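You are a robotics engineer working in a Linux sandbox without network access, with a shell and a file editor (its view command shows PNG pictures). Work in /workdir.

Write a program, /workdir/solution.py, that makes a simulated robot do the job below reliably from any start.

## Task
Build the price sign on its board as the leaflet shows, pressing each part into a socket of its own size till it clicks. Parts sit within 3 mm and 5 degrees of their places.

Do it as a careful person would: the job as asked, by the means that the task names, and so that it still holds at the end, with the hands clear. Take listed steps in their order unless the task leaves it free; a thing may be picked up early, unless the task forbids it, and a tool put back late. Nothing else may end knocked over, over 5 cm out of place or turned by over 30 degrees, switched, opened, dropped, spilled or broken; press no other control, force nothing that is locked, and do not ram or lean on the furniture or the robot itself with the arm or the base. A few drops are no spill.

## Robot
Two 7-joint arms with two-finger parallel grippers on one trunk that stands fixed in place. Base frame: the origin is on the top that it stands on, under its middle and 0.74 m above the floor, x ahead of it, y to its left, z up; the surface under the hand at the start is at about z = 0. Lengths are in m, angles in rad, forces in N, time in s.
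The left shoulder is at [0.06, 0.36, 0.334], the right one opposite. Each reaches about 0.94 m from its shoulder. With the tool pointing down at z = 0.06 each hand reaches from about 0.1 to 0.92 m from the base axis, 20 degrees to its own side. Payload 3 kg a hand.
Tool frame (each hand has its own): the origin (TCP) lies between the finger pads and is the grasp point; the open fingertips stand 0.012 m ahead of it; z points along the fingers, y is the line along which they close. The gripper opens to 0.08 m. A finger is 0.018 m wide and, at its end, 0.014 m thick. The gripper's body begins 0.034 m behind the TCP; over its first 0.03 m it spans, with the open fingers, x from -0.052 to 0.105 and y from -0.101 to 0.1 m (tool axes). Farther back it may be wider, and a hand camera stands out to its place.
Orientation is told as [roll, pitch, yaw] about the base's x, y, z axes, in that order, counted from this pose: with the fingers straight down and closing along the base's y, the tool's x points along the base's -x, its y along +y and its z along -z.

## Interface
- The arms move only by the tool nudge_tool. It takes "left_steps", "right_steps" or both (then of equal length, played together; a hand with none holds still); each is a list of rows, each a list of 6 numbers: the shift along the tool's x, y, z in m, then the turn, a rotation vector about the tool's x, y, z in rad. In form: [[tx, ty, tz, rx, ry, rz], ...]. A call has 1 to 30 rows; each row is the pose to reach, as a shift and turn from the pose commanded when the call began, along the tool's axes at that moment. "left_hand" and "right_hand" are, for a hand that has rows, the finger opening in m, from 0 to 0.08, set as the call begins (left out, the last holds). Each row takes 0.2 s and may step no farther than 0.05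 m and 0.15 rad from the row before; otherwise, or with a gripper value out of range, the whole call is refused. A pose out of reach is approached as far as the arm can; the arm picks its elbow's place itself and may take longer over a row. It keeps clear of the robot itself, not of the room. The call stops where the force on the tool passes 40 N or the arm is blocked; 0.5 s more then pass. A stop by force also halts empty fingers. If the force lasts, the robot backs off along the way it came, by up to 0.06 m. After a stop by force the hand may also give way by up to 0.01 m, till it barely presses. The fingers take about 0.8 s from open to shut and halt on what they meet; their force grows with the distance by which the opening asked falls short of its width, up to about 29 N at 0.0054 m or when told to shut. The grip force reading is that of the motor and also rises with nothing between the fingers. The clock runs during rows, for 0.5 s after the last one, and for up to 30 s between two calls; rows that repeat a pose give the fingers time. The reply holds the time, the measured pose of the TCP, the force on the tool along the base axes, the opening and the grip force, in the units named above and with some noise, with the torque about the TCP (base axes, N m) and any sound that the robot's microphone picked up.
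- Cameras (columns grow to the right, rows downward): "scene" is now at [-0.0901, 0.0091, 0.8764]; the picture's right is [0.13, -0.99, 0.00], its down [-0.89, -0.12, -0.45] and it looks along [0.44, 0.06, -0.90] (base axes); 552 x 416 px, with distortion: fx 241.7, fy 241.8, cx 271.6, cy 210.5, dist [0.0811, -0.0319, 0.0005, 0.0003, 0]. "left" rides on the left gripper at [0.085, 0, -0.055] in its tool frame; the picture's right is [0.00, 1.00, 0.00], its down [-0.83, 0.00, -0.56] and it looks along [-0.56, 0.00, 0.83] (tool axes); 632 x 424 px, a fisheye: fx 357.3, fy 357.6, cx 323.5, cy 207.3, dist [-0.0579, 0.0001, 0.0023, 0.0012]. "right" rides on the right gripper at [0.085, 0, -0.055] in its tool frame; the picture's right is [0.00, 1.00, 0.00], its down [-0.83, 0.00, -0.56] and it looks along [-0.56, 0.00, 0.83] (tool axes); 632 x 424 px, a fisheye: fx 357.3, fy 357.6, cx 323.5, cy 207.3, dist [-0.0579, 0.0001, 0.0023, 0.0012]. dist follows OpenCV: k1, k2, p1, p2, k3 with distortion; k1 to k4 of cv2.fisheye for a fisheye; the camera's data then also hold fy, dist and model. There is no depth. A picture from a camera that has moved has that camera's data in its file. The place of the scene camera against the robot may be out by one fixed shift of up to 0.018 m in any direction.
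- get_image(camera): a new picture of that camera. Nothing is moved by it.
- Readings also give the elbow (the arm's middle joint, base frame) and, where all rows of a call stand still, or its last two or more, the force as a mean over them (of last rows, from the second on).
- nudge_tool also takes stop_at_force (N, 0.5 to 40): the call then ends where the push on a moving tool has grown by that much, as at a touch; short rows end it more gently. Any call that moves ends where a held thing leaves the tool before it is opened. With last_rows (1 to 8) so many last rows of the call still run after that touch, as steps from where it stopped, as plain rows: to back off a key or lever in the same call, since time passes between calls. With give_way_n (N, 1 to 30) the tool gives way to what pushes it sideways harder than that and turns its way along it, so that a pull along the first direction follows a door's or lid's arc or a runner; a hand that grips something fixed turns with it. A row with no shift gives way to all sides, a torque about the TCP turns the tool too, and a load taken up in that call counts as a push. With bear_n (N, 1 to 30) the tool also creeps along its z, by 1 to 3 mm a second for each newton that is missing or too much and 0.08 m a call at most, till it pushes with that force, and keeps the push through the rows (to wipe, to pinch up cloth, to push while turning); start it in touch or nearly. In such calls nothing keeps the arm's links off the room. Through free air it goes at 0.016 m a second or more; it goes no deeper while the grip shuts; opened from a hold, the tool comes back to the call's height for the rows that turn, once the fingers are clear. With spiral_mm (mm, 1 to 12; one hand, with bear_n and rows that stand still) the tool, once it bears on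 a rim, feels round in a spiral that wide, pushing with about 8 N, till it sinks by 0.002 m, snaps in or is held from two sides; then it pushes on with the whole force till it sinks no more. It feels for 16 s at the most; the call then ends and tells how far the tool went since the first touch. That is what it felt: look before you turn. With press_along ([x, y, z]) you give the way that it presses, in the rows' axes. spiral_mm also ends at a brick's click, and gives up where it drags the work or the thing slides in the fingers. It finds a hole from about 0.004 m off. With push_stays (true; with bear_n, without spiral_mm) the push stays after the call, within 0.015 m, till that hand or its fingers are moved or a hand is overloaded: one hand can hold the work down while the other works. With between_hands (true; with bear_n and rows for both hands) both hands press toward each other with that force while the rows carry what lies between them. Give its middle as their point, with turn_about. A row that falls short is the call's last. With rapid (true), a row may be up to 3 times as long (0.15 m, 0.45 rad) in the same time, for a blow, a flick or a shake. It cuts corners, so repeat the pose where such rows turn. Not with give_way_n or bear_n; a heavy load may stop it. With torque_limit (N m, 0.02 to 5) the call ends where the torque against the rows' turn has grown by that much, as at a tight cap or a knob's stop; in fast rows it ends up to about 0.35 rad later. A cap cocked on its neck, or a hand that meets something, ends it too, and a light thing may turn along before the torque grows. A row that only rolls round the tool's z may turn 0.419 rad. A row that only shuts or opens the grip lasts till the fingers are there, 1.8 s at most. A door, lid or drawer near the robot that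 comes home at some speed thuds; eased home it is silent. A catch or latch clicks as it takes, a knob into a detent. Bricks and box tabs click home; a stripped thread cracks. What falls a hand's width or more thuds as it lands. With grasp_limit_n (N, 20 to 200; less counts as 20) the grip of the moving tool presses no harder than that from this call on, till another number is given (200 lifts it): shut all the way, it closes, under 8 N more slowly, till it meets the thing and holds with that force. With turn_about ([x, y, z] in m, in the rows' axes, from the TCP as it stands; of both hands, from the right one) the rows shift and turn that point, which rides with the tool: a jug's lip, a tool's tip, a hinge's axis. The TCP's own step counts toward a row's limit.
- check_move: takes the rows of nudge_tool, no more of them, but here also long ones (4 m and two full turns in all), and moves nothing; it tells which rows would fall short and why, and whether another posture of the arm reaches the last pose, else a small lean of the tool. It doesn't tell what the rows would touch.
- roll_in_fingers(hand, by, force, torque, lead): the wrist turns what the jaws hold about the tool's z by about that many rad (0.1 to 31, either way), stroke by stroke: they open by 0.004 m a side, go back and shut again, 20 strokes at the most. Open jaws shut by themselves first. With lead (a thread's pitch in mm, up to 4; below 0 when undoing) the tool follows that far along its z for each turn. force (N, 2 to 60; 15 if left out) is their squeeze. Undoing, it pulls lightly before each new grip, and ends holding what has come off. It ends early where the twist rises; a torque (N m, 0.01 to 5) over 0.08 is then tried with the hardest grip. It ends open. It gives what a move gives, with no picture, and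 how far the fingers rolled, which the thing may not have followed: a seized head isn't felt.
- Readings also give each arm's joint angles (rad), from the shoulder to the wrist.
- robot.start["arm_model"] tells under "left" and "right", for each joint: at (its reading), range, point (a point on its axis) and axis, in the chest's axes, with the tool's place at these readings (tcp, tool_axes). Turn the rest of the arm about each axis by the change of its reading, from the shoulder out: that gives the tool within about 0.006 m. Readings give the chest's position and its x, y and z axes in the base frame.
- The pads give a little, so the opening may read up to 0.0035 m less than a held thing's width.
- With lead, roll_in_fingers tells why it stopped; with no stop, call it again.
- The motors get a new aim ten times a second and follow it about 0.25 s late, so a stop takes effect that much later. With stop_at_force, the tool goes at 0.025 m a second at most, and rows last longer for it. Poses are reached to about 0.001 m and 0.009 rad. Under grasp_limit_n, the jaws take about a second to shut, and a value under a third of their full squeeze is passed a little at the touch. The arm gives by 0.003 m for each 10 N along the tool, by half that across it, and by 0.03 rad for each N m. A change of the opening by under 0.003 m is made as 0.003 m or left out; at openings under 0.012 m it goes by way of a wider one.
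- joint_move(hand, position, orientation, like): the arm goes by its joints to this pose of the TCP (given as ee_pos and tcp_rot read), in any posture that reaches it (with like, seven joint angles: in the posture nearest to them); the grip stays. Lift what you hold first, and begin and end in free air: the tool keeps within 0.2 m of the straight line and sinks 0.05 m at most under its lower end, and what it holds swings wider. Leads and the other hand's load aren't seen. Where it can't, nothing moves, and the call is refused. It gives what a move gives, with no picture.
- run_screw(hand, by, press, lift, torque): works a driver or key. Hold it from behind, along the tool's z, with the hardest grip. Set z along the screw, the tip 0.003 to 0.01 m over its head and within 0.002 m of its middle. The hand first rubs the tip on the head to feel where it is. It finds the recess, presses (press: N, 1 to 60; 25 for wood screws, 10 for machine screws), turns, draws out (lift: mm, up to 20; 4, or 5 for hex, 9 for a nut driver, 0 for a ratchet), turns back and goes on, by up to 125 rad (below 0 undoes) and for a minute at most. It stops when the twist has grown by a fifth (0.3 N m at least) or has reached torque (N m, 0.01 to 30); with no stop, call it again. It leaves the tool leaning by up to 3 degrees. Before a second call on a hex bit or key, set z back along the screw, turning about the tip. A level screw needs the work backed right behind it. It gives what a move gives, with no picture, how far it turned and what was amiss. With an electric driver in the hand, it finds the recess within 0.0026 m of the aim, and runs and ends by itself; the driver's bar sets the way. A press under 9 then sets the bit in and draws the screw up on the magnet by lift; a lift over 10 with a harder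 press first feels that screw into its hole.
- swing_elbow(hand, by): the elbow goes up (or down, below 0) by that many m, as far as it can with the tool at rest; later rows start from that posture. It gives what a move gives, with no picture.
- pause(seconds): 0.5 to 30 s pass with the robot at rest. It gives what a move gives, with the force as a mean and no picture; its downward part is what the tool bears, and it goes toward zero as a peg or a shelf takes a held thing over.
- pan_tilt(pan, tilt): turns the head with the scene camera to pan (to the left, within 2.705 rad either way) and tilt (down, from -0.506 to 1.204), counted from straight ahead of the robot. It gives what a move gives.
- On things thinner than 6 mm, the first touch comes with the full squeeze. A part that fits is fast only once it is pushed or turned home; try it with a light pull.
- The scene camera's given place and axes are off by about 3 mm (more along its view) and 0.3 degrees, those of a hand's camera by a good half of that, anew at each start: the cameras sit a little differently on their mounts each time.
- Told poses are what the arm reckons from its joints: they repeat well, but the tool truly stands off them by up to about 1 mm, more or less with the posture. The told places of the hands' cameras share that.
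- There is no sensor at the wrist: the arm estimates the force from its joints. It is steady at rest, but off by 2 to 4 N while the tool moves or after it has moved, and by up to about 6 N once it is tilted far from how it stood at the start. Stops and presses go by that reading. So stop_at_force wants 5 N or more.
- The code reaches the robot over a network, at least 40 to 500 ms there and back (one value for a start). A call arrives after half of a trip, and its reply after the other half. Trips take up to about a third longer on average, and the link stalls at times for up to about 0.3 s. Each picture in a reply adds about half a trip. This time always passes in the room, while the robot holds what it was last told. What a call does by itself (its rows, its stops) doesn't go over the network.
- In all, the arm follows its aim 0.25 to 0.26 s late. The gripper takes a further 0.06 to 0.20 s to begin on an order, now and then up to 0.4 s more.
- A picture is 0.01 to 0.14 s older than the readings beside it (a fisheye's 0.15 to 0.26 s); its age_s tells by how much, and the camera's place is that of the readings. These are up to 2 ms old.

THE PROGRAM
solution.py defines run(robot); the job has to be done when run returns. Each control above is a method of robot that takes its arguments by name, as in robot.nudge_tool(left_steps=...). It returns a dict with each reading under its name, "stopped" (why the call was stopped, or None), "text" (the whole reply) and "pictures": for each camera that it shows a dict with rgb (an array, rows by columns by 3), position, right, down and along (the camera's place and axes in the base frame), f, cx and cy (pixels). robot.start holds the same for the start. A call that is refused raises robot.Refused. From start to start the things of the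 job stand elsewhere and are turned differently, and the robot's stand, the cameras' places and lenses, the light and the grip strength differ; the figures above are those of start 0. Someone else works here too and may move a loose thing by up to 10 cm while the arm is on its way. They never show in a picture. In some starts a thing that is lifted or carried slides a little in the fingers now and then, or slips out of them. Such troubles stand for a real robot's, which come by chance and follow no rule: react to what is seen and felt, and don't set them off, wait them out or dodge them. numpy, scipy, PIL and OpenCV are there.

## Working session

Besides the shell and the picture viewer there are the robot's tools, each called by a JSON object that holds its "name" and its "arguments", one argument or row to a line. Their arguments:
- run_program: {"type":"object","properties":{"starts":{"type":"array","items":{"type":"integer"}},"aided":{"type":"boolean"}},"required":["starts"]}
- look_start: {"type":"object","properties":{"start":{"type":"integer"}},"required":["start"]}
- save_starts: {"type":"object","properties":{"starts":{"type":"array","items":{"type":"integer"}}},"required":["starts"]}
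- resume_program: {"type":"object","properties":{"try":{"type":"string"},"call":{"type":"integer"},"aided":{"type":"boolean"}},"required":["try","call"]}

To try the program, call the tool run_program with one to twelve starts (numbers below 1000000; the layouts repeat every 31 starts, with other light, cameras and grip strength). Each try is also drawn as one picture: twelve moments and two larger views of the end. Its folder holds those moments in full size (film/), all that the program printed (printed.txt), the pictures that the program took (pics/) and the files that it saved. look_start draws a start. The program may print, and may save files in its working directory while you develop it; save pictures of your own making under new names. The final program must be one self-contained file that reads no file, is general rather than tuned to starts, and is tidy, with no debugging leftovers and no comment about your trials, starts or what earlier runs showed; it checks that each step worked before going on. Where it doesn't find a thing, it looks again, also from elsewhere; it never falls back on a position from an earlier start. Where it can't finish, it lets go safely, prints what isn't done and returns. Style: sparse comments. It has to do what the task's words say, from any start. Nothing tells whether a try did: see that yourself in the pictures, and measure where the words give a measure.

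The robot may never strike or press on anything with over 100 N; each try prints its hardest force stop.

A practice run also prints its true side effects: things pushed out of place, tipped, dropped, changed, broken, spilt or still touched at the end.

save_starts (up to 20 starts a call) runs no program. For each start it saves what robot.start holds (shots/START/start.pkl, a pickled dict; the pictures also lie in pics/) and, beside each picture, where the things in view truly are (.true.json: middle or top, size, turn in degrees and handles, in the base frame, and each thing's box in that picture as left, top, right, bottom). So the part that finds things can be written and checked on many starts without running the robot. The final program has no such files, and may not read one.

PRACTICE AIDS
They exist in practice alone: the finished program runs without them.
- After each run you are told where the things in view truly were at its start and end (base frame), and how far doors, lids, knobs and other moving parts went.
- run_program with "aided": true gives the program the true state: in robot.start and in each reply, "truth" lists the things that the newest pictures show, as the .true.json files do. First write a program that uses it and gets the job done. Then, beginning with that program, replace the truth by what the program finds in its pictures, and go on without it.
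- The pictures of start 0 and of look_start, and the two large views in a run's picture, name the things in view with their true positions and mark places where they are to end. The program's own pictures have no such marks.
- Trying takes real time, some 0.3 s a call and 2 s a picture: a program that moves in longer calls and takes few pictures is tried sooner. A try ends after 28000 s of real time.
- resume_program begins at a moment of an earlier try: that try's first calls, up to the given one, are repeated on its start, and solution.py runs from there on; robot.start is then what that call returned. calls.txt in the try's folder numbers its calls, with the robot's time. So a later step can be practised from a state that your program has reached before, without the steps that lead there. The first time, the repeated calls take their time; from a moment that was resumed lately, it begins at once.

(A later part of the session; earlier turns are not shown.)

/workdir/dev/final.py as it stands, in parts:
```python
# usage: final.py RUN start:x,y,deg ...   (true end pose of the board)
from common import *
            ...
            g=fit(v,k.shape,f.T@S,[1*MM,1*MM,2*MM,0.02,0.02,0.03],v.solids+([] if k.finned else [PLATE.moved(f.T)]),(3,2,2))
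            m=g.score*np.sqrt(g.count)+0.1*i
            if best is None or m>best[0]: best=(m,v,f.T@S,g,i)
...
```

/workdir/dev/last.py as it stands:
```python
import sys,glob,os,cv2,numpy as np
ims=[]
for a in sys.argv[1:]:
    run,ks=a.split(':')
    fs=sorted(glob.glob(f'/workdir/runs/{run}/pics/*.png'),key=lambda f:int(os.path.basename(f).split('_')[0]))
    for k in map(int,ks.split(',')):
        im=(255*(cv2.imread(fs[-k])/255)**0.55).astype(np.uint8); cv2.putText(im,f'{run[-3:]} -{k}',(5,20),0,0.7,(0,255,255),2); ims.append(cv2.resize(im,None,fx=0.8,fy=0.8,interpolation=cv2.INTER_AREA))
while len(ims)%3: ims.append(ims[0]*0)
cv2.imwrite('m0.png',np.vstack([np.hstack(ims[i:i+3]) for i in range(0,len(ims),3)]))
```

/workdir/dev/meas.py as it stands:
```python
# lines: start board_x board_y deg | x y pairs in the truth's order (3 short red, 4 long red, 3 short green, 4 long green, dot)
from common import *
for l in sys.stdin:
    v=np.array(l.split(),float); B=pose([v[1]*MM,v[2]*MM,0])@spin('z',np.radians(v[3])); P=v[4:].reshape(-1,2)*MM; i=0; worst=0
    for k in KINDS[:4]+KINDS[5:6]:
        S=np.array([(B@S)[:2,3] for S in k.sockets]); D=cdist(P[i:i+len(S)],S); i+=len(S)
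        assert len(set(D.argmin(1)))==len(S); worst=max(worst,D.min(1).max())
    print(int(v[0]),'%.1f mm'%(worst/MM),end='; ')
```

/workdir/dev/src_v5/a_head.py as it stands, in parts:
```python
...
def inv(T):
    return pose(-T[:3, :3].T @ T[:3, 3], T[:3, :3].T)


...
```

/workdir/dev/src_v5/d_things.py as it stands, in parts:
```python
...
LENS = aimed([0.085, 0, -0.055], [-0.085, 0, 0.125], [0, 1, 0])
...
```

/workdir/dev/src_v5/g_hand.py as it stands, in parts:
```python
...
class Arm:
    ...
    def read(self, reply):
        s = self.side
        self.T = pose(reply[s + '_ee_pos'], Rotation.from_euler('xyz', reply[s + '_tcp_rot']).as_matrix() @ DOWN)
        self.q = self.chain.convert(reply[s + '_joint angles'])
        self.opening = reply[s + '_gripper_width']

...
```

View /workdir/dev/m0.png

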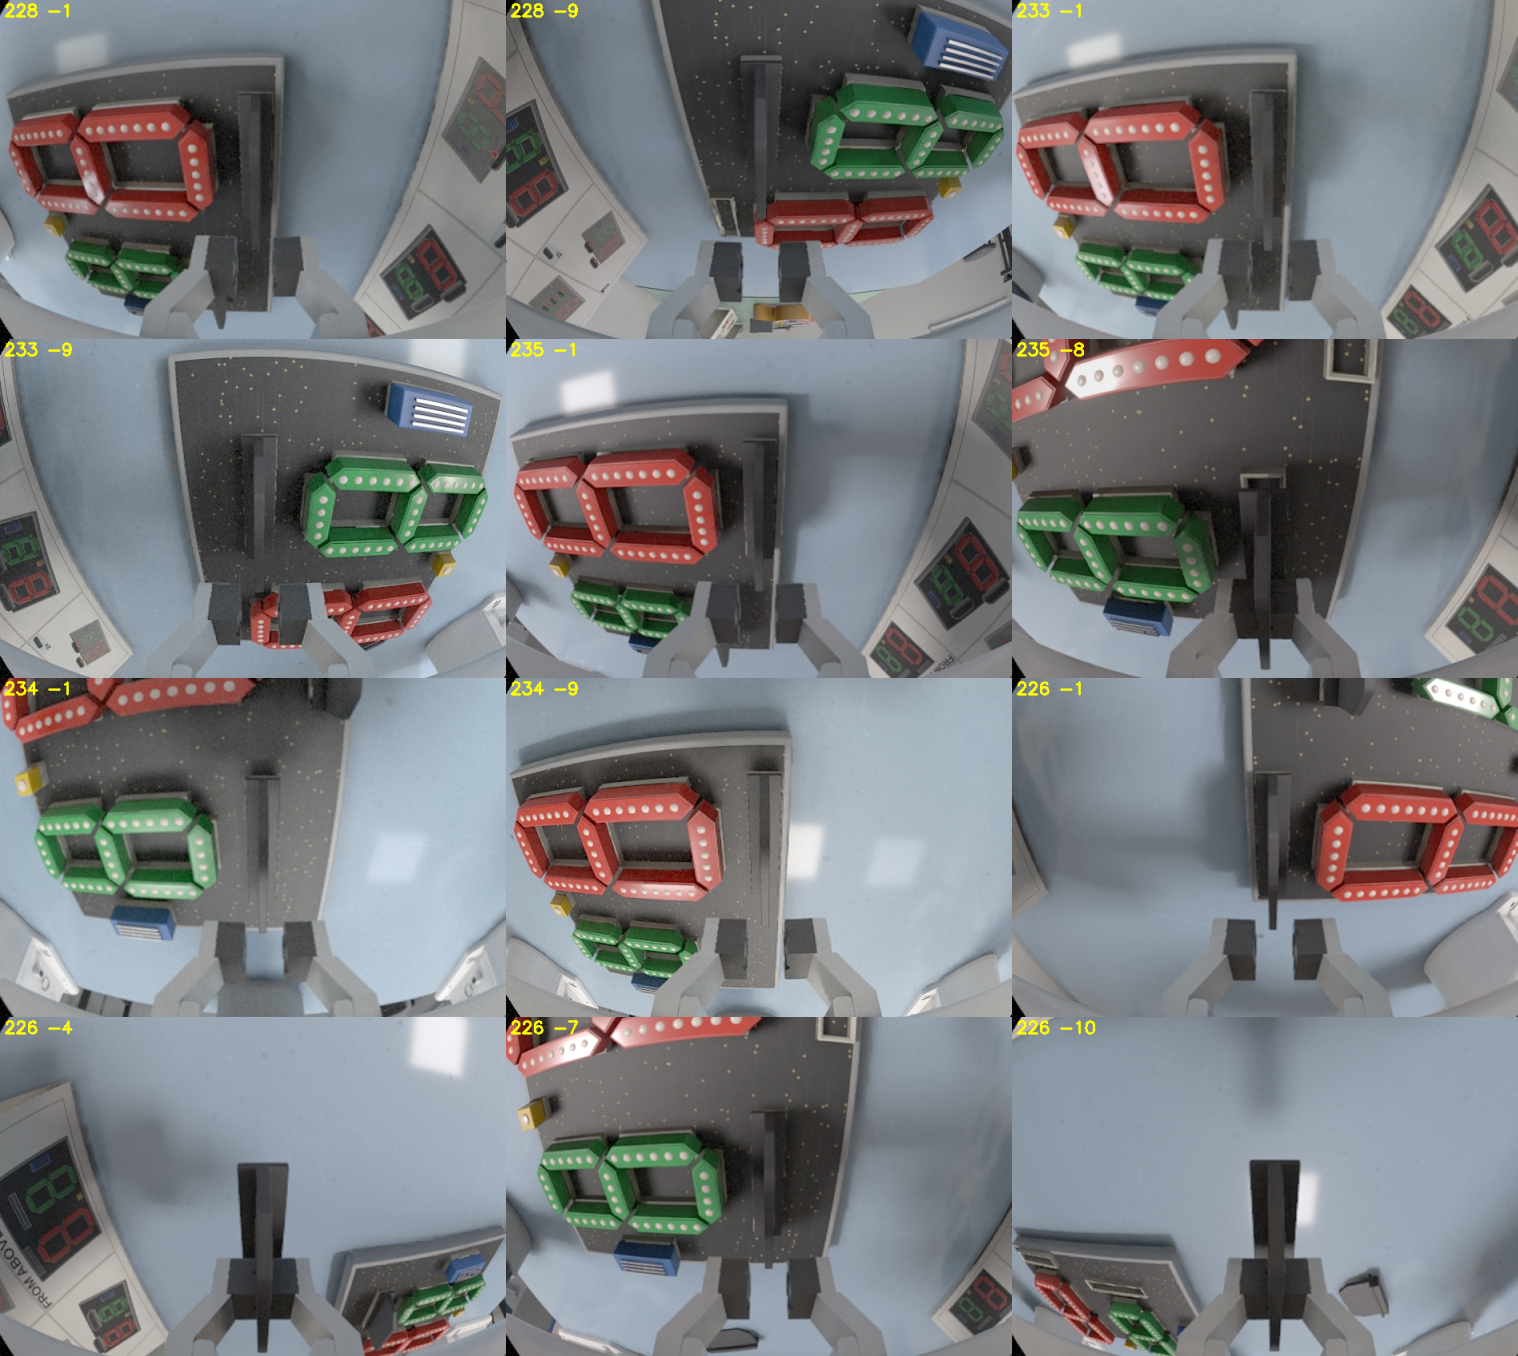

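{"name": "run_program", "arguments": {
  "starts": [238,239,240,241,242,243,244,245,246,247,248,249]
}}

```text
start 238: the program ran to its end; ended at 1040 s after 672 calls; force stops 1, the hardest at 40 N; side effects: none; picture: runs/039_start238/film.png
truly, at the start (base frame, m): sign board middle [0.395, 0.046, 0.012], turned -88.0 degrees; short red bar middle [0.174, 0.269, 0.007], turned 91.0 degrees; short red bar middle [0.241, 0.122, 0.007], turned -85.0 degrees; short red bar middle [0.558, 0.277, 0.007], turned -9.0 degrees; long red bar middle [0.255, 0.236, 0.007], turned -121.0 degrees; long red bar middle [0.246, 0.386, 0.007], turned 62.0 degrees; long red bar middle [0.403, 0.392, 0.007], turned 35.0 degrees; long red bar middle [0.237, 0.02, 0.007], turned 151.0 degrees; short green bar middle [0.235, -0.07, 0.006], turned 9.0 degrees; short green bar middle [0.29, -0.302, 0.006], turned 71.0 degrees; short green bar middle [0.387, -0.404, 0.006], turned 158.0 degrees; long green bar middle [0.364, -0.161, 0.006], turned 147.0 degrees; long green bar middle [0.517, -0.229, 0.006], turned 4.0 degrees; long green bar middle [0.489, -0.292, 0.006], turned 97.0 degrees; long green bar middle [0.149, -0.211, 0.006], turned 143.0 degrees; yellow dot middle [0.241, 0.311, 0.007], turned -25.0 degrees
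truly, at the end (base frame, m): sign board middle [0.38, 0.066, 0.012], turned -88.0 degrees; short red bar middle [0.363, 0.131, 0.027], turned 92.0 degrees; short red bar middle [0.431, 0.133, 0.027], turned 92.0 degrees; short red bar middle [0.296, 0.129, 0.027], turned 92.0 degrees; long red bar middle [0.329, 0.157, 0.027], turned -88.0 degrees; long red bar middle [0.33, 0.103, 0.027], turned 92.0 degrees; long red bar middle [0.398, 0.105, 0.027], turned 92.0 degrees; long red bar middle [0.397, 0.159, 0.027], turned -88.0 degrees; short green bar middle [0.406, 0.024, 0.027], turned 92.0 degrees; short green bar middle [0.352, 0.023, 0.027], turned 92.0 degrees; short green bar middle [0.298, 0.021, 0.027], turned 92.0 degrees; long green bar middle [0.324, 0.044, 0.027], turned -88.0 degrees; long green bar middle [0.379, 0.002, 0.027], turned -88.0 degrees; long green bar middle [0.378, 0.046, 0.027], turned 93.0 degrees; long green bar middle [0.325, 0.0, 0.027], turned -88.0 degrees; yellow dot middle [0.297, 0.071, 0.027], turned -179.0 degrees
The sign is built.

start 239: the program ran to its end; ended at 1358 s after 726 calls; force stops 1, the hardest at 46 N; side effects: none; picture: runs/039_start239/film.png
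truly, at the start (base frame, m): sign board middle [0.372, 0.336, 0.012], turned 4.0 degrees; short red bar middle [0.539, 0.542, 0.007], turned 31.0 degrees; short red bar middle [0.117, 0.478, 0.007], turned 39.0 degrees; short red bar middle [0.186, 0.467, 0.007], turned -159.0 degrees; long red bar middle [0.471, 0.641, 0.007], turned 38.0 degrees; long red bar middle [0.098, 0.547, 0.007], turned 84.0 degrees; long red bar middle [0.197, 0.69, 0.007], turned 22.0 degrees; long red bar middle [0.415, 0.566, 0.007], turned 92.0 degrees; short green bar middle [0.418, 0.146, 0.006], turned -120.0 degrees; short green bar middle [0.223, -0.126, 0.006], turned 130.0 degrees; short green bar middle [0.331, -0.041, 0.006], turned -91.0 degrees; long green bar middle [0.324, -0.11, 0.006], turned -84.0 degrees; long green bar middle [0.418, 0.05, 0.006], turned -9.0 degrees; long green bar middle [0.31, 0.113, 0.006], turned 140.0 degrees; long green bar middle [0.104, -0.024, 0.006], turned -168.0 degrees; yellow dot middle [0.193, 0.574, 0.007], turned 178.0 degrees
truly, at the end (base frame, m): sign board middle [0.368, 0.331, 0.012], turned 5.0 degrees; short red bar middle [0.309, 0.244, 0.027], turned 5.0 degrees; short red bar middle [0.304, 0.312, 0.027], turned 5.0 degrees; short red bar middle [0.298, 0.38, 0.027], turned -175.0 degrees; long red bar middle [0.28, 0.276, 0.027], turned 5.0 degrees; long red bar middle [0.274, 0.344, 0.027], turned -175.0 degrees; long red bar middle [0.328, 0.348, 0.027], turned -175.0 degrees; long red bar middle [0.333, 0.28, 0.027], turned 5.0 degrees; short green bar middle [0.413, 0.306, 0.027], turned -175.0 degrees; short green bar middle [0.408, 0.36, 0.027], turned -175.0 degrees; short green bar middle [0.417, 0.252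, 0.027], turned -174.0 degrees; long green bar middle [0.393, 0.277, 0.027], turned 5.0 degrees; long green bar middle [0.432, 0.335, 0.027], turned 5.0 degrees; long green bar middle [0.437, 0.281, 0.027], turned -175.0 degrees; long green bar middle [0.388, 0.331, 0.027], turned 5.0 degrees; yellow dot middle [0.367, 0.249, 0.027], turned 95.0 degrees
Trying again: the long red bar slipped out
Trying again: the long red bar is not where it was
Trying again: the short green bar slipped out
Trying again: the fingers did not get hold of the short green bar
Trying again: the visor slipped out
The sign is built.

start 240: the program ran to its end; ended at 1328 s after 729 calls; force stops 0; side effects: none; picture: runs/039_start240/film.png
truly, at the start (base frame, m): sign board middle [0.325, 0.0, 0.012], turned -90.0 degrees; short red bar middle [0.476, 0.147, 0.007], turned -81.0 degrees; short red bar middle [0.323, 0.298, 0.007], turned -66.0 degrees; short red bar middle [0.185, 0.114, 0.007], turned 151.0 degrees; long red bar middle [0.386, 0.163, 0.007], turned -75.0 degrees; long red bar middle [0.473, 0.029, 0.007], turned -159.0 degrees; long red bar middle [0.201, 0.298, 0.007], turned 141.0 degrees; long red bar middle [0.41, 0.409, 0.007], turned -3.0 degrees; short green bar middle [0.388, -0.206, 0.006], turned 162.0 degrees; short green bar middle [0.154, -0.14, 0.006], turned -115.0 degrees; short green bar middle [0.488, -0.039, 0.006], turned 31.0 degrees; long green bar middle [0.269, -0.396, 0.006], turned -172.0 degrees; long green bar middle [0.169, -0.012, 0.006], turned -173.0 degrees; long green bar middle [0.434, -0.379, 0.006], turned -104.0 degrees; long green bar middle [0.188, -0.197, 0.006], turned -112.0 degrees; yellow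 dot middle [0.374, 0.286, 0.007], turned 20.0 degrees
truly, at the end (base frame, m): sign board middle [0.321, 0.0, 0.012], turned -89.0 degrees; short red bar middle [0.238, 0.065, 0.027], turned 91.0 degrees; short red bar middle [0.306, 0.066, 0.027], turned 91.0 degrees; short red bar middle [0.374, 0.067, 0.027], turned 91.0 degrees; long red bar middle [0.273, 0.038, 0.027], turned -89.0 degrees; long red bar middle [0.341, 0.039, 0.027], turned -89.0 degrees; long red bar middle [0.34, 0.093, 0.027], turned 91.0 degrees; long red bar middle [0.272, 0.092, 0.027], turned 91.0 degrees; short green bar middle [0.239, -0.043, 0.027], turned 90.0 degrees; short green bar middle [0.347, -0.042, 0.027], turned 91.0 degrees; short green bar middle [0.293, -0.042, 0.027], turned 91.0 degrees; long green bar middle [0.266, -0.065, 0.027], turned 91.0 degrees; long green bar middle [0.32, -0.064, 0.027], turned 91.0 degrees; long green bar middle [0.319, -0.02, 0.027], turned -89.0 degrees; long green bar middle [0.265, -0.021, 0.027], turned -89.0 degrees; yellow dot middle [0.239, 0.007, 0.027], turned 1.0 degrees
Trying again: the long red bar slipped out
The sign is built.

start 241: the program ran to its end; ended at 1073 s after 663 calls; force stops 0; side effects: none; picture: runs/039_start241/film.png
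truly, at the start (base frame, m): sign board middle [0.285, -0.074, 0.012], turned 2.0 degrees; short red bar middle [0.478, 0.049, 0.007], turned -166.0 degrees; short red bar middle [0.3, 0.084, 0.007], turned 119.0 degrees; short red bar middle [0.43, 0.186, 0.007], turned 57.0 degrees; long red bar middle [0.395, 0.346, 0.007], turned 112.0 degrees; long red bar middle [0.291, 0.142, 0.007], turned -105.0 degrees; long red bar middle [0.229, 0.269, 0.007], turned -95.0 degrees; long red bar middle [0.541, 0.153, 0.007], turned -46.0 degrees; short green bar middle [0.457, -0.106, 0.006], turned 3.0 degrees; short green bar middle [0.447, -0.158, 0.006], turned 101.0 degrees; short green bar middle [0.346, -0.265, 0.006], turned 142.0 degrees; long green bar middle [0.285, -0.525, 0.006], turned 2.0 degrees; long green bar middle [0.541, -0.403, 0.006], turned -73.0 degrees; long green bar middle [0.279, -0.26, 0.006], turned 111.0 degrees; long green bar middle [0.373, -0.459, 0.006], turned -28.0 degrees; yellow dot middle [0.134, 0.187, 0.007], turned 165.0 degrees
truly, at the end (base frame, m): sign board middle [0.281, -0.071, 0.012], turned 1.0 degrees; short red bar middle [0.216, -0.154, 0.027], turned 1.0 degrees; short red bar middle [0.214, -0.018, 0.027], turned 1.0 degrees; short red bar middle [0.215, -0.086, 0.027], turned 1.0 degrees; long red bar middle [0.189, -0.121, 0.027], turned -179.0 degrees; long red bar middle [0.241, -0.052, 0.027], turned -179.0 degrees; long red bar middle [0.243, -0.12, 0.027], turned -179.0 degrees; long red bar middle [0.187, -0.053, 0.027], turned -178.0 degrees; short green bar middle [0.323, -0.099, 0.027], turned -179.0 degrees; short green bar middle [0.322, -0.045, 0.027], turned 1.0 degrees; short green bar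 middle [0.324, -0.153, 0.027], turned -180.0 degrees; long green bar middle [0.302, -0.127, 0.027], turned -179.0 degrees; long green bar middle [0.345, -0.072, 0.027], turned 1.0 degrees; long green bar middle [0.346, -0.126, 0.027], turned -179.0 degrees; long green bar middle [0.301, -0.073, 0.027], turned 1.0 degrees; yellow dot middle [0.274, -0.153, 0.027], turned 90.0 degrees
Trying again: the short red bar is not where it was
The sign is built.

start 242: the program ran to its end; ended at 994 s after 640 calls; force stops 1, the hardest at 40 N; side effects: none; picture: runs/039_start242/film.png
truly, at the start (base frame, m): sign board middle [0.324, 0.111, 0.012], turned -90.0 degrees; short red bar middle [0.292, 0.405, 0.007], turned 39.0 degrees; short red bar middle [0.341, 0.516, 0.007], turned 15.0 degrees; short red bar middle [0.179, 0.131, 0.007], turned -87.0 degrees; long red bar middle [0.466, 0.054, 0.007], turned -42.0 degrees; long red bar middle [0.257, 0.329, 0.007], turned -52.0 degrees; long red bar middle [0.45, 0.299, 0.007], turned 128.0 degrees; long red bar middle [0.549, 0.354, 0.007], turned 159.0 degrees; short green bar middle [0.284, -0.252, 0.006], turned -153.0 degrees; short green bar middle [0.323, -0.142, 0.006], turned -98.0 degrees; short green bar middle [0.49, -0.171, 0.006], turned -30.0 degrees; long green bar middle [0.195, -0.104, 0.006], turned -139.0 degrees; long green bar middle [0.264, -0.119, 0.006], turned 160.0 degrees; long green bar middle [0.09, 0.111, 0.006], turned -115.0 degrees; long green bar middle [0.173, -0.181, 0.006], turned -48.0 degrees; blue driver middle [0.375, -0.144, 0.01], turned 152.0 degrees
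truly, at the end (base frame, m): sign board middle [0.322, 0.109, 0.012], turned -89.0 degrees; short red bar middle [0.24, 0.173, 0.027], turned 91.0 degrees; short red bar middle [0.308, 0.174, 0.027], turned -89.0 degrees; short red bar middle [0.376, 0.175, 0.027], turned 91.0 degrees; long red bar middle [0.274, 0.147, 0.027], turned 91.0 degrees; long red bar middle [0.273, 0.201, 0.027], turned 90.0 degrees; long red bar middle [0.342, 0.148, 0.027], turned -89.0 degrees; long red bar middle [0.341, 0.202, 0.027], turned 90.0 degrees; short green bar middle [0.348, 0.067, 0.027], turned 91.0 degrees; short green bar middle [0.24, 0.065, 0.027], turned 91.0 degrees; short green bar middle [0.294, 0.066, 0.027], turned 91.0 degrees; long green bar middle [0.267, 0.044, 0.027], turned -89.0 degrees; long green bar middle [0.321, 0.045, 0.027], turned -90.0 degrees; long green bar middle [0.267, 0.088, 0.027], turned -89.0 degrees; long green bar middle [0.321, 0.089, 0.027], turned 91.0 degrees; yellow dot middle [0.24, 0.115, 0.027], turned -180.0 degrees
The sign is built.

start 243: the program ran to its end; ended at 1217 s after 722 calls; force stops 0; side effects: none; picture: runs/039_start243/film.png
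truly, at the start (base frame, m): sign board middle [0.216, 0.003, 0.012], turned 17.0 degrees; short red bar middle [0.197, 0.221, 0.007], turned 139.0 degrees; short red bar middle [0.35, 0.313, 0.007], turned 98.0 degrees; short red bar middle [0.037, 0.191, 0.007], turned -53.0 degrees; long red bar middle [0.375, 0.399, 0.007], turned -84.0 degrees; long red bar middle [0.237, 0.407, 0.007], turned -69.0 degrees; long red bar middle [0.415, 0.291, 0.007], turned -99.0 degrees; long red bar middle [0.27, 0.278, 0.007], turned -140.0 degrees; short green bar middle [0.074, -0.162, 0.006], turned 36.0 degrees; short green bar middle [0.219, -0.411, 0.006], turned 102.0 degrees; short green bar middle [0.424, 0.031, 0.006], turned -81.0 degrees; long green bar middle [0.415, -0.309, 0.006], turned -1.0 degrees; long green bar middle [0.422, -0.035, 0.006], turned -109.0 degrees; long green bar middle [0.188, -0.191, 0.006], turned 18.0 degrees; long green bar middle [0.273, -0.349, 0.006], turned -62.0 degrees; blue driver middle [0.263, -0.194, 0.01], turned -1.0 degrees
truly, at the end (base frame, m): sign board middle [0.228, -0.025, 0.012], turned 17.0 degrees; short red bar middle [0.169, -0.058, 0.027], turned -163.0 degrees; short red bar middle [0.189, -0.123, 0.027], turned 17.0 degrees; short red bar middle [0.149, 0.007, 0.027], turned 17.0 degrees; long red bar middle [0.205, -0.083, 0.027], turned -164.0 degrees; long red bar middle [0.185, -0.018, 0.027], turned -163.0 degrees; long red bar middle [0.133, -0.033, 0.027], turned -163.0 degrees; long red bar middle [0.153, -0.098, 0.027], turned 17.0 degrees; short green bar middle [0.277, -0.041, 0.027], turned -164.0 degrees; short green bar middle [0.292, -0.093, 0.027], turned -163.0 degrees; short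 green bar middle [0.261, 0.011, 0.027], turned -163.0 degrees; long green bar middle [0.248, -0.022, 0.027], turned -163.0 degrees; long green bar middle [0.29, -0.009, 0.027], turned -163.0 degrees; long green bar middle [0.263, -0.073, 0.027], turned -163.0 degrees; long green bar middle [0.306, -0.06, 0.027], turned -163.0 degrees; yellow dot middle [0.244, -0.106, 0.027], turned 106.0 degrees
Trying again: the short red bar is not where it was
The sign is built.

start 244: the program ran to its end; ended at 1096 s after 704 calls; force stops 1, the hardest at 40 N; side effects: none; picture: runs/039_start244/film.png
truly, at the start (base frame, m): sign board middle [0.294, 0.075, 0.012], turned -90.0 degrees; short red bar middle [0.198, 0.282, 0.007], turned 64.0 degrees; short red bar middle [0.416, 0.26, 0.007], turned 14.0 degrees; short red bar middle [0.277, 0.367, 0.007], turned -18.0 degrees; long red bar middle [0.375, 0.438, 0.007], turned -112.0 degrees; long red bar middle [0.483, 0.175, 0.007], turned -98.0 degrees; long red bar middle [0.49, 0.277, 0.007], turned 123.0 degrees; long red bar middle [0.323, 0.25, 0.007], turned -85.0 degrees; short green bar middle [0.188, -0.272, 0.006], turned 115.0 degrees; short green bar middle [0.268, -0.267, 0.006], turned 64.0 degrees; short green bar middle [0.201, -0.085, 0.006], turned 86.0 degrees; long green bar middle [0.175, -0.197, 0.006], turned 61.0 degrees; long green bar middle [0.438, 0.108, 0.006], turned 25.0 degrees; long green bar middle [0.455, -0.092, 0.006], turned -155.0 degrees; long green bar middle [0.311, -0.117, 0.006], turned -17.0 degrees; yellow dot middle [0.508, 0.218, 0.007], turned 18.0 degrees
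truly, at the end (base frame, m): sign board middle [0.292, 0.075, 0.012], turned -89.0 degrees; short red bar middle [0.209, 0.14, 0.027], turned 91.0 degrees; short red bar middle [0.277, 0.141, 0.027], turned -89.0 degrees; short red bar middle [0.345, 0.142, 0.027], turned -89.0 degrees; long red bar middle [0.311, 0.169, 0.027], turned 91.0 degrees; long red bar middle [0.243, 0.168, 0.027], turned 91.0 degrees; long red bar middle [0.244, 0.114, 0.027], turned 90.0 degrees; long red bar middle [0.312, 0.115, 0.027], turned 91.0 degrees; short green bar middle [0.21, 0.032, 0.027], turned 91.0 degrees; short green bar middle [0.318, 0.034, 0.027], turned 91.0 degrees; short green bar middle [0.264, 0.033, 0.027], turned 91.0 degrees; long green bar middle [0.291, 0.055, 0.027], turned -90.0 degrees; long green bar middle [0.237, 0.054, 0.027], turned 91.0 degrees; long green bar middle [0.291, 0.011, 0.027], turned -89.0 degrees; long green bar middle [0.237, 0.01, 0.027], turned -89.0 degrees; yellow dot middle [0.21, 0.082, 0.027], turned -179.0 degrees
Trying again: the fingers missed the short red bar
Trying again: the short green bar lies otherwise than it seemed
Trying again: the visor slipped out
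The sign is built.

start 245: the program ran to its end; ended at 1064 s after 652 calls; force stops 1, the hardest at 40 N; side effects: none; picture: runs/039_start245/film.png
truly, at the start (base frame, m): sign board middle [0.325, 0.2, 0.012], turned -90.0 degrees; short red bar middle [0.314, 0.583, 0.007], turned -31.0 degrees; short red bar middle [0.343, 0.382, 0.007], turned -23.0 degrees; short red bar middle [0.472, 0.518, 0.007], turned -75.0 degrees; long red bar middle [0.441, 0.401, 0.007], turned -143.0 degrees; long red bar middle [0.241, 0.477, 0.007], turned -1.0 degrees; long red bar middle [0.235, 0.569, 0.007], turned 109.0 degrees; short green bar middle [0.41, -0.067, 0.006], turned -5.0 degrees; short green bar middle [0.274, -0.054, 0.006], turned 58.0 degrees; short green bar middle [0.468, 0.002, 0.006], turned 89.0 degrees; long green bar middle [0.48, 0.302, 0.006], turned 172.0 degrees; long green bar middle [0.416, -0.173, 0.006], turned -106.0 degrees; long green bar middle [0.337, 0.0, 0.006], turned -144.0 degrees; long green bar middle [0.193, 0.214, 0.006], turned -162.0 degrees; yellow dot middle [0.457, 0.465, 0.007], turned -131.0 degrees; blue driver middle [0.178, -0.043, 0.01], turned -171.0 degrees
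truly, at the end (base frame, m): sign board middle [0.323, 0.199, 0.012], turned -90.0 degrees; short red bar middle [0.242, 0.266, 0.027], turned 90.0 degrees; short red bar middle [0.378, 0.265, 0.027], turned 90.0 degrees; short red bar middle [0.31, 0.266, 0.027], turned 90.0 degrees; long red bar middle [0.344, 0.238, 0.027], turned 90.0 degrees; long red bar middle [0.344, 0.292, 0.027], turned 90.0 degrees; long red bar middle [0.276, 0.293, 0.027], turned 90.0 degrees; long red bar middle [0.276, 0.239, 0.027], turned 89.0 degrees; short green bar middle [0.294, 0.158, 0.027], turned 90.0 degrees; short green bar middle [0.24, 0.158, 0.027], turned 90.0 degrees; short green bar middle [0.348, 0.157, 0.027], turned 90.0 degrees; long green bar middle [0.267, 0.136, 0.027], turned 89.0 degrees; long green bar middle [0.267, 0.18, 0.027], turned -90.0 degrees; long green bar middle [0.321, 0.135, 0.027], turned 90.0 degrees; long green bar middle [0.321, 0.179, 0.027], turned 90.0 degrees; yellow dot middle [0.241, 0.208, 0.027], turned 180.0 degrees
The sign is built.

start 246: the program ran to its end; ended at 1031 s after 653 calls; force stops 1, the hardest at 40 N; side effects: none; picture: runs/039_start246/film.png
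truly, at the start (base frame, m): sign board middle [0.325, 0.0, 0.012], turned -90.0 degrees; short red bar middle [0.365, 0.296, 0.007], turned -99.0 degrees; short red bar middle [0.367, 0.191, 0.007], turned 82.0 degrees; short red bar middle [0.276, 0.177, 0.007], turned -138.0 degrees; long red bar middle [0.493, 0.185, 0.007], turned -23.0 degrees; long red bar middle [0.488, 0.073, 0.007], turned 34.0 degrees; long red bar middle [0.371, 0.408, 0.007], turned 54.0 degrees; long red bar middle [0.182, 0.295, 0.007], turned -19.0 degrees; short green bar middle [0.164, -0.015, 0.006], turned 41.0 degrees; short green bar middle [0.128, -0.077, 0.006], turned 94.0 degrees; short green bar middle [0.214, -0.169, 0.006], turned -22.0 degrees; long green bar middle [0.355, -0.341, 0.006], turned 126.0 degrees; long green bar middle [0.125, -0.223, 0.006], turned 40.0 degrees; long green bar middle [0.466, -0.144, 0.006], turned 22.0 degrees; long green bar middle [0.486, -0.225, 0.006], turned 176.0 degrees; blue driver middle [0.435, -0.285, 0.01], turned -113.0 degrees
truly, at the end (base frame, m): sign board middle [0.321, 0.001, 0.012], turned -89.0 degrees; short red bar middle [0.237, 0.065, 0.027], turned -88.0 degrees; short red bar middle [0.305, 0.067, 0.027], turned 91.0 degrees; short red bar middle [0.373, 0.068, 0.027], turned 92.0 degrees; long red bar middle [0.272, 0.039, 0.027], turned 91.0 degrees; long red bar middle [0.271, 0.093, 0.027], turned 91.0 degrees; long red bar middle [0.34, 0.04, 0.027], turned -89.0 degrees; long red bar middle [0.339, 0.094, 0.027], turned -89.0 degrees; short green bar middle [0.293, -0.042, 0.027], turned 91.0 degrees; short green bar middle [0.239, -0.043, 0.027], turned 91.0 degrees; short green bar middle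 [0.347, -0.041, 0.027], turned 91.0 degrees; long green bar middle [0.32, -0.063, 0.027], turned -89.0 degrees; long green bar middle [0.265, -0.02, 0.027], turned -89.0 degrees; long green bar middle [0.266, -0.064, 0.027], turned -88.0 degrees; long green bar middle [0.319, -0.019, 0.027], turned -89.0 degrees; yellow dot middle [0.239, 0.007, 0.027], turned -179.0 degrees
Trying again: the fingers missed the long red bar
The sign is built.

start 247: the program ran to its end; ended at 1013 s after 648 calls; force stops 0; side effects: none; picture: runs/039_start247/film.png
truly, at the start (base frame, m): sign board middle [0.325, 0.1, 0.012], turned -90.0 degrees; short red bar middle [0.338, 0.395, 0.007], turned -23.0 degrees; short red bar middle [0.175, 0.246, 0.007], turned 118.0 degrees; short red bar middle [0.46, 0.089, 0.007], turned -68.0 degrees; long red bar middle [0.155, 0.172, 0.007], turned 59.0 degrees; long red bar middle [0.322, 0.284, 0.007], turned -113.0 degrees; long red bar middle [0.273, 0.499, 0.007], turned -119.0 degrees; long red bar middle [0.43, 0.327, 0.007], turned 50.0 degrees; short green bar middle [0.174, 0.104, 0.006], turned -103.0 degrees; short green bar middle [0.296, -0.235, 0.006], turned 91.0 degrees; short green bar middle [0.202, -0.258, 0.006], turned -81.0 degrees; long green bar middle [0.409, -0.119, 0.006], turned -25.0 degrees; long green bar middle [0.266, -0.141, 0.006], turned 65.0 degrees; long green bar middle [0.395, -0.264, 0.006], turned 164.0 degrees; long green bar middle [0.462, -0.237, 0.006], turned -30.0 degrees; yellow dot middle [0.398, 0.258, 0.007], turned -82.0 degrees
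truly, at the end (base frame, m): sign board middle [0.323, 0.097, 0.012], turned -90.0 degrees; short red bar middle [0.376, 0.163, 0.027], turned 90.0 degrees; short red bar middle [0.24, 0.163, 0.027], turned 90.0 degrees; short red bar middle [0.308, 0.163, 0.027], turned 90.0 degrees; long red bar middle [0.342, 0.136, 0.027], turned 90.0 degrees; long red bar middle [0.342, 0.19, 0.027], turned -90.0 degrees; long red bar middle [0.274, 0.19, 0.027], turned 91.0 degrees; long red bar middle [0.274, 0.136, 0.027], turned 90.0 degrees; short green bar middle [0.348, 0.055, 0.027], turned 90.0 degrees; short green bar middle [0.294, 0.055, 0.027], turned 90.0 degrees; short green bar middle [0.24, 0.055, 0.027], turned 90.0 degrees; long green bar middle [0.321, 0.033, 0.027], turned -90.0 degrees; long green bar middle [0.321, 0.077, 0.027], turned 90.0 degrees; long green bar middle [0.267, 0.077, 0.027], turned -90.0 degrees; long green bar middle [0.267, 0.033, 0.027], turned -90.0 degrees; yellow dot middle [0.24, 0.105, 0.027], turned -180.0 degrees
Trying again: the short red bar is not where it was
The sign is built.

start 248: the program ran to its end; ended at 1068 s after 648 calls; force stops 0; side effects: none; picture: runs/039_start248/film.png
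truly, at the start (base frame, m): sign board middle [0.252, 0.032, 0.012], turned -8.0 degrees; short red bar middle [0.265, 0.202, 0.007], turned 155.0 degrees; short red bar middle [0.541, 0.305, 0.007], turned 54.0 degrees; short red bar middle [0.506, 0.19, 0.007], turned -88.0 degrees; long red bar middle [0.456, 0.088, 0.007], turned -140.0 degrees; long red bar middle [0.201, 0.36, 0.007], turned -68.0 degrees; long red bar middle [0.366, -0.126, 0.007], turned 118.0 degrees; long red bar middle [0.315, 0.404, 0.007], turned -20.0 degrees; short green bar middle [0.574, -0.3, 0.006], turned -170.0 degrees; short green bar middle [0.385, -0.24, 0.006], turned 78.0 degrees; short green bar middle [0.326, -0.337, 0.006], turned 44.0 degrees; long green bar middle [0.463, 0.01, 0.006], turned 42.0 degrees; long green bar middle [0.314, -0.24, 0.006], turned 16.0 degrees; long green bar middle [0.218, -0.239, 0.006], turned -70.0 degrees; long green bar middle [0.452, -0.213, 0.006], turned 177.0 degrees; yellow dot middle [0.467, 0.171, 0.007], turned -159.0 degrees
truly, at the end (base frame, m): sign board middle [0.287, 0.03, 0.012], turned -8.0 degrees; short red bar middle [0.22, 0.026, 0.027], turned -8.0 degrees; short red bar middle [0.23, 0.093, 0.027], turned -8.0 degrees; short red bar middle [0.21, -0.042, 0.027], turned 172.0 degrees; long red bar middle [0.242, -0.012, 0.027], turned 171.0 degrees; long red bar middle [0.188, -0.004, 0.027], turned -8.0 degrees; long red bar middle [0.251, 0.055, 0.027], turned 172.0 degrees; long red bar middle [0.198, 0.063, 0.027], turned 172.0 degrees; short green bar middle [0.332, 0.049, 0.027], turned -8.0 degrees; short green bar middle [0.317, -0.058, 0.027], turned 172.0 degrees; short green bar middle [0.325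, -0.005, 0.027], turned 172.0 degrees; long green bar middle [0.35, 0.019, 0.027], turned 172.0 degrees; long green bar middle [0.307, 0.025, 0.027], turned 172.0 degrees; long green bar middle [0.299, -0.028, 0.027], turned 172.0 degrees; long green bar middle [0.343, -0.034, 0.027], turned 172.0 degrees; yellow dot middle [0.268, -0.05, 0.027], turned 82.0 degrees
Trying again: the short green bar is not where it was
The sign is built.

start 249: the program ran to its end; ended at 1025 s after 659 calls; force stops 0; side effects: none; picture: runs/039_start249/film.png
truly, at the start (base frame, m): sign board middle [0.332, 0.01, 0.012], turned -90.0 degrees; short red bar middle [0.147, -0.024, 0.007], turned 156.0 degrees; short red bar middle [0.545, 0.265, 0.007], turned -82.0 degrees; short red bar middle [0.274, 0.198, 0.007], turned -65.0 degrees; long red bar middle [0.204, 0.31, 0.007], turned -69.0 degrees; long red bar middle [0.096, 0.127, 0.007], turned 79.0 degrees; long red bar middle [0.368, 0.277, 0.007], turned 117.0 degrees; long red bar middle [0.374, 0.431, 0.007], turned 119.0 degrees; short green bar middle [0.304, -0.231, 0.006], turned -62.0 degrees; short green bar middle [0.293, -0.314, 0.006], turned 101.0 degrees; short green bar middle [0.349, -0.42, 0.006], turned -54.0 degrees; long green bar middle [0.184, -0.143, 0.006], turned 152.0 degrees; long green bar middle [0.381, -0.166, 0.006], turned -151.0 degrees; long green bar middle [0.483, -0.09, 0.006], turned -100.0 degrees; long green bar middle [0.173, -0.265, 0.006], turned -151.0 degrees; yellow dot middle [0.454, 0.293, 0.007], turned -22.0 degrees
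truly, at the end (base frame, m): sign board middle [0.327, 0.008, 0.012], turned -90.0 degrees; short red bar middle [0.381, 0.074, 0.027], turned 90.0 degrees; short red bar middle [0.245, 0.074, 0.027], turned 90.0 degrees; short red bar middle [0.313, 0.074, 0.027], turned 90.0 degrees; long red bar middle [0.347, 0.101, 0.027], turned -90.0 degrees; long red bar middle [0.347, 0.047, 0.027], turned 90.0 degrees; long red bar middle [0.279, 0.047, 0.027], turned 90.0 degrees; long red bar middle [0.279, 0.101, 0.027], turned 90.0 degrees; short green bar middle [0.352, -0.034, 0.027], turned 91.0 degrees; short green bar middle [0.244, -0.034, 0.027], turned 90.0 degrees; short green bar middle [0.298, -0.034, 0.027], turned 90.0 degrees; long green bar middle [0.325, -0.012, 0.027], turned -90.0 degrees; long green bar middle [0.271, -0.056, 0.027], turned -90.0 degrees; long green bar middle [0.271, -0.012, 0.027], turned -90.0 degrees; long green bar middle [0.325, -0.056, 0.027], turned -90.0 degrees; yellow dot middle [0.245, 0.016, 0.027], turned 180.0 degrees
The sign is built.
```

```bash
cd /workdir/dev; export OMP_NUM_THREADS=1; python3 meas.py <<'E'
238 380 66 -88 363 131 431 133 296 129 329 157 330 103 398 105 397 159 406 24 352 23 298 21 324 44 379 2 378 46 325 0 297 71
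239 368 331 5 309 244 304 312 298 380 280 276 274 344 328 348 333 280 413 306 408 360 417 252 393 277 432 335 437 281 388 331 367 249
240 321 0 -89 238 65 306 66 374 67 273 38 341 39 340 93 272 92 239 -43 347 -42 293 -42 266 -65 320 -64 319 -20 265 -21 239 7
241 281 -71 1 216 -154 214 -18 215 -86 189 -121 241 -52 243 -120 187 -53 323 -99 322 -45 324 -153 302 -127 345 -72 346 -126 301 -73 274 -153
242 322 109 -89 240 173 308 174 376 175 274 147 273 201 342 148 341 202 348 67 240 65 294 66 267 44 321 45 267 88 321 89 240 115
243 228 -25 17 169 -58 189 -123 149 7 205 -83 185 -18 133 -33 153 -98 277 -41 292 -93 261 11 248 -22 290 -9 263 -73 306 -60 244 -106
244 292 75 -89 209 140 277 141 345 142 311 169 243 168 244 114 312 115 210 32 318 34 264 33 291 55 237 54 291 11 237 10 210 82
245 323 199 -90 242 266 378 265 310 266 344 238 344 292 276 293 276 239 294 158 240 158 348 157 267 136 267 180 321 135 321 179 241 208
246 321 1 -89 237 65 305 67 373 68 272 39 271 93 340 40 339 94 293 -42 239 -43 347 -41 320 -63 265 -20 266 -64 319 -19 239 7
247 323 97 -90 376 163 240 163 308 163 342 136 342 190 274 190 274 136 348 55 294 55 240 55 321 33 321 77 267 77 267 33 240 105
248 287 30 -8 220 26 230 93 210 -42 242 -12 188 -4 251 55 198 63 332 49 317 -58 325 -5 350 19 307 25 299 -28 343 -34 268 -50
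249 327 8 -90 381 74 245 74 313 74 347 101 347 47 279 47 279 101 352 -34 244 -34 298 -34 325 -12 271 -56 271 -12 325 -56 245 16
E
echo; python3 - <<'E'
s=open('final.py').read()
s=s.replace("m=g.score*np.sqrt(g.count)+0.1*i","m=g.score*np.sqrt(g.count)+0.1*i+100*(k.finned and d<0.2 and np.linalg.norm((v.T@inv(LENS))[:2,3]-(b.board@S)[:2,3])<0.03 and (v.T@inv(LENS))[2,3]>0.085)*(1+i)")
open('final.py','w').write(s)
E
python3 final.py 039 238:380,66,-88 239:368,331,5 240:321,0,-89 241:281,-71,1 242:322,109,-89 243:228,-25,17 244:292,75,-89 245:323,199,-90 246:321,1,-89 247:323,97,-90 248:287,30,-8 249:327,8,-90
```

```text
238 1.3 mm; 239 1.2 mm; 240 0.8 mm; 241 0.8 mm; 242 1.5 mm; 243 1.0 mm; 244 1.1 mm; 245 1.4 mm; 246 1.0 mm; 247 1.0 mm; 248 0.9 mm; 249 0.0 mm; 
238 driver pic-4 s=0.70 d=[-1.1 -0.7  2.2] 2.8deg | visor pic-1 s=0.80 d=[0.4 1.4 1. ] 1.8deg | none
239 driver pic-14 s=0.93 d=[-0.4 -0.6 -0.2] 0.7deg | visor pic-1 s=0.55 d=[-0.6  1.1  2.1] 0.8deg | visor pic-9 s=0.48 d=[ 1.   0.8 -0.7] 0.9deg
240 driver pic-1 s=0.98 d=[-0.3 -0.7 -0.5] 0.6deg | visor pic-9 s=0.83 d=[-0.3  1.3 -0.5] 1.6deg | visor pic-1 s=0.49 d=[ 0.2  1.  -0.5] 0.9deg
241 driver pic-7 s=0.89 d=[ 1.  -0.8  2.3] 2.1deg | visor pic-1 s=0.82 d=[0.5 0.7 3.1] 1.1deg | visor pic-7 s=0.65 d=[-0.1  0.4  1.5] 0.8deg
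242 driver pic-1 s=0.95 d=[-0.5 -0.9 -0.8] 1.2deg | visor pic-7 s=0.68 d=[-0.8  1.1  1.8] 1.2deg | visor pic-1 s=0.47 d=[ 0.6  0.5 -1.1] 1.1deg
243 driver pic-7 s=0.87 d=[ 1.  -0.7  2.4] 2.4deg | visor pic-1 s=0.59 d=[0.6 0.8 1.9] 1.3deg | visor pic-7 s=0.69 d=[-0.3  0.1  1. ] 0.9deg
244 driver pic-7 s=0.95 d=[-0.5 -0.5 -0.7] 0.8deg | visor pic-1 s=0.80 d=[-0.1  1.3  0.4] 1.6deg | visor pic-7 s=0.44 d=[ 0.7  0.1 -1.1] 1.4deg
245 driver pic-9 s=0.90 d=[ 0.4 -0.3  1.6] 1.1deg | visor pic-1 s=0.73 d=[-0.6  1.3  1.5] 1.1deg | visor pic-9 s=0.37 d=[-0.5  1.  -0.1] 0.4deg
246 driver pic-9 s=0.90 d=[ 0.8 -0.7  2.1] 1.8deg | visor pic-1 s=0.69 d=[-0.5  1.2  1.6] 1.2deg | visor pic-9 s=0.47 d=[-1.1  0.7 -2.6] 0.8deg
247 driver pic-9 s=0.96 d=[ 0.6 -0.6  1.6] 1.4deg | visor pic-1 s=0.78 d=[0.5 1.3 1.7] 1.7deg | visor pic-9 s=0.41 d=[-0.4  0.7 -0.5] 0.4deg
248 driver pic-7 s=0.81 d=[ 1.  -0.8  1.8] 1.6deg | visor pic-1 s=0.72 d=[0.1 0.3 2.4] 2.0deg | visor pic-7 s=0.56 d=[-0.4  0.5 -0.4] 1.1deg
249 driver pic-1 s=0.93 d=[ 0.5 -0.3  1.5] 1.0deg | visor pic-9 s=0.88 d=[0.4 1.1 1. ] 1.8deg | visor pic-1 s=0.50 d=[-0.4  0.8 -0.3] 0.3deg
```

View /workdir/dev/m0.png

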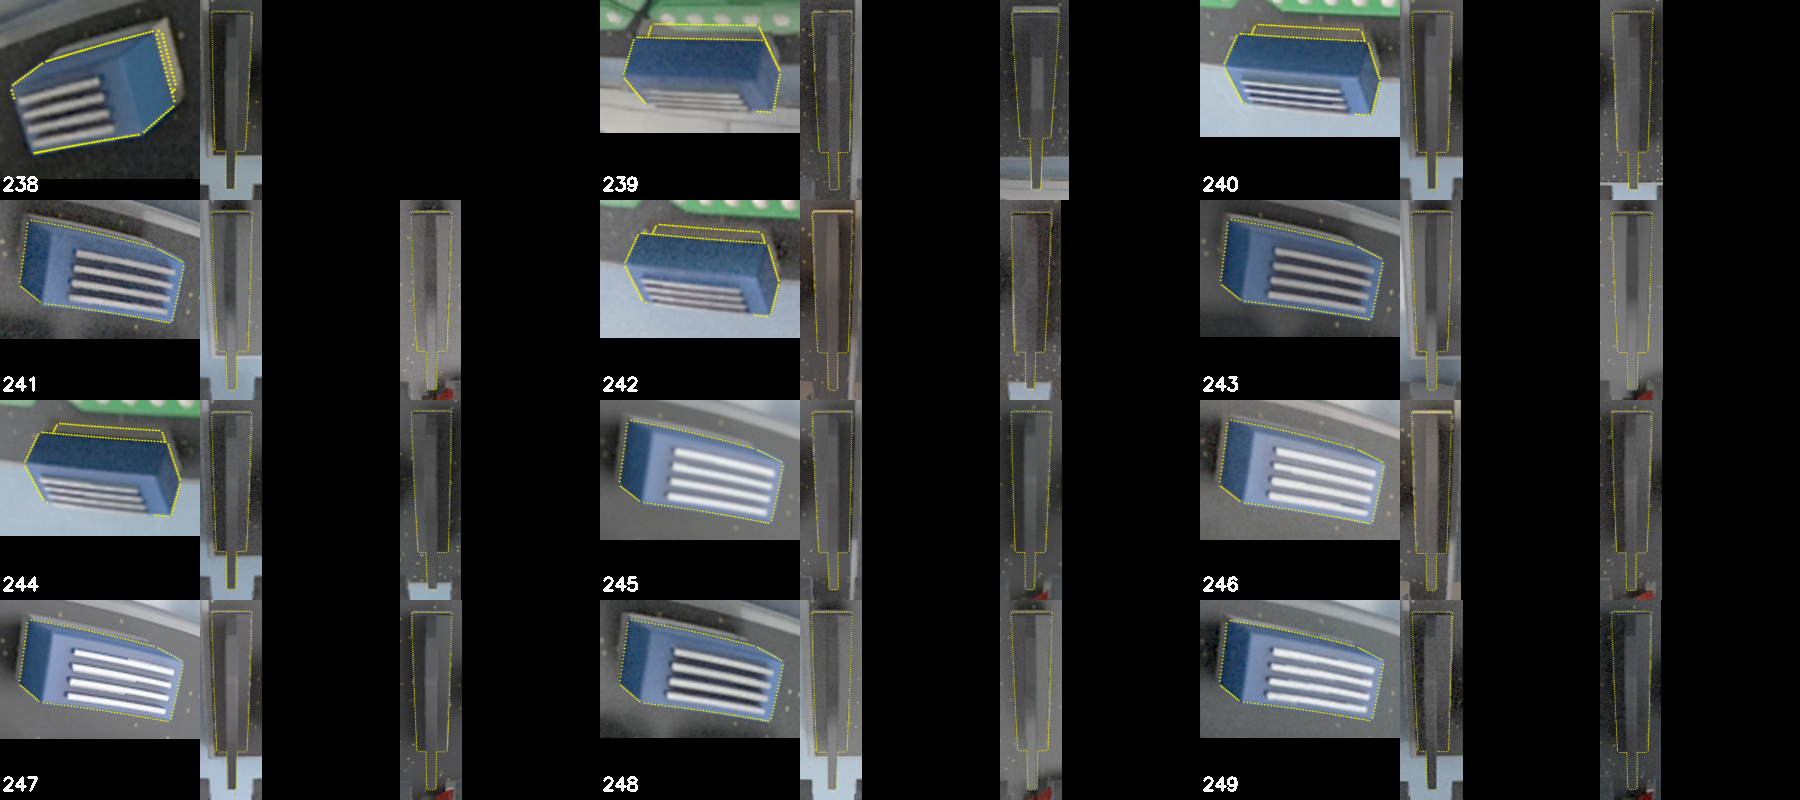

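```bash
cd /workdir/dev; python3 last.py 039_start238:1,4,7,8,9 039_start241:1; cp m0.png m1.png; python3 - <<'E'
import cv2,numpy as np
a=[cv2.imread(f'/workdir/runs/039_start{s}/film.png') for s in (238,241)]
print(a[0].shape)
h=a[0].shape[0]
cv2.imwrite('m2.png',np.vstack([x[int(h*0.55):] for x in a]))
E
tail -12 ../runs/039_start241/calls.txt | tr '\n' ';'; cmp ../solution.py ../runs/039_start249/solution.py && cmp ../solution.py ../runs/038_start226/solution.py && echo same; grep -n "#" ../solution.py | grep -v -- "-----"; cat ../runs/03[89]_*/printed.txt | sed -E 's/(short|long) (red|green) bar|visor|yellow dot/X/' | sort | uniq -c
```

```text
(1000, 1280, 3)
647 1055.5 s nudge_tool;648 1057.0 s nudge_tool;649 1057.1 s get_image;650 1058.1 s nudge_tool;651 1061.9 s nudge_tool;652 1063.3 s nudge_tool;653 1064.4 s nudge_tool;654 1064.6 s get_image;655 1067.1 s joint_move;656 1069.3 s joint_move;657 1071.0 s joint_move;658 1072.7 s joint_move;same
322:# A part's frame: origin under its black foot, x along its length, z up as it sits in its socket.
342:        self.shape.solids += trim  # It hides edges, but bears nothing.
376:# In the leaflet's order; sockets in mm and degrees from the board's middle.
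395:# The board's frame lies at the top of its rims.
407:# Points of the hand, and how far the robot keeps each from the axis of an arm's foot.
410:# The leaflet's frame lies in the middle of its lower edge, x pointing to its back.
615:        weight = 1 + 2 * (colours == 'black') * kind.blunt  # Only its foot tells how a box lies.
643:        guesses.sort(key=lambda g: -g[1].score * np.cbrt(g[1].count))  # A longer outline is better proof.
835:        # Black plastic is warmer than the blue table in shadow. Dim rims show as ridges.
903:UPRIGHT_ARM = 0.1  # With less lean in the second joint, the first and third may end anywhere.
904:# Balls that cover the right arm and, mirrored, the left: frame (0 is the base, 8 the tool), x, y, z, radius.
1162:# G is the tool's pose in the part's frame.
1167:# Tilts of the hand, camera up, with the lift that each needs to keep the hand's body off the table.
1468:        self.missed = []  # The widths of grips that failed since the last part went home.
1469:        self.presses = 0  # Pressing and lifting take turns on a part that lies over its socket.
1475:    # ---- getting about
1538:    # ---- finding things
1621:    # ---- choosing a way
1738:    # ---- making room
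1795:    # ---- handling a part
2085:    # ---- the whole
     24 The sign is built.
      1 Trying again: the X could not be pressed home
     10 Trying again: the X is not where it was
      3 Trying again: the X lies otherwise than it seemed
     12 Trying again: the X slipped out
      3 Trying again: the fingers did not get hold of the X
      3 Trying again: the fingers missed the X
```

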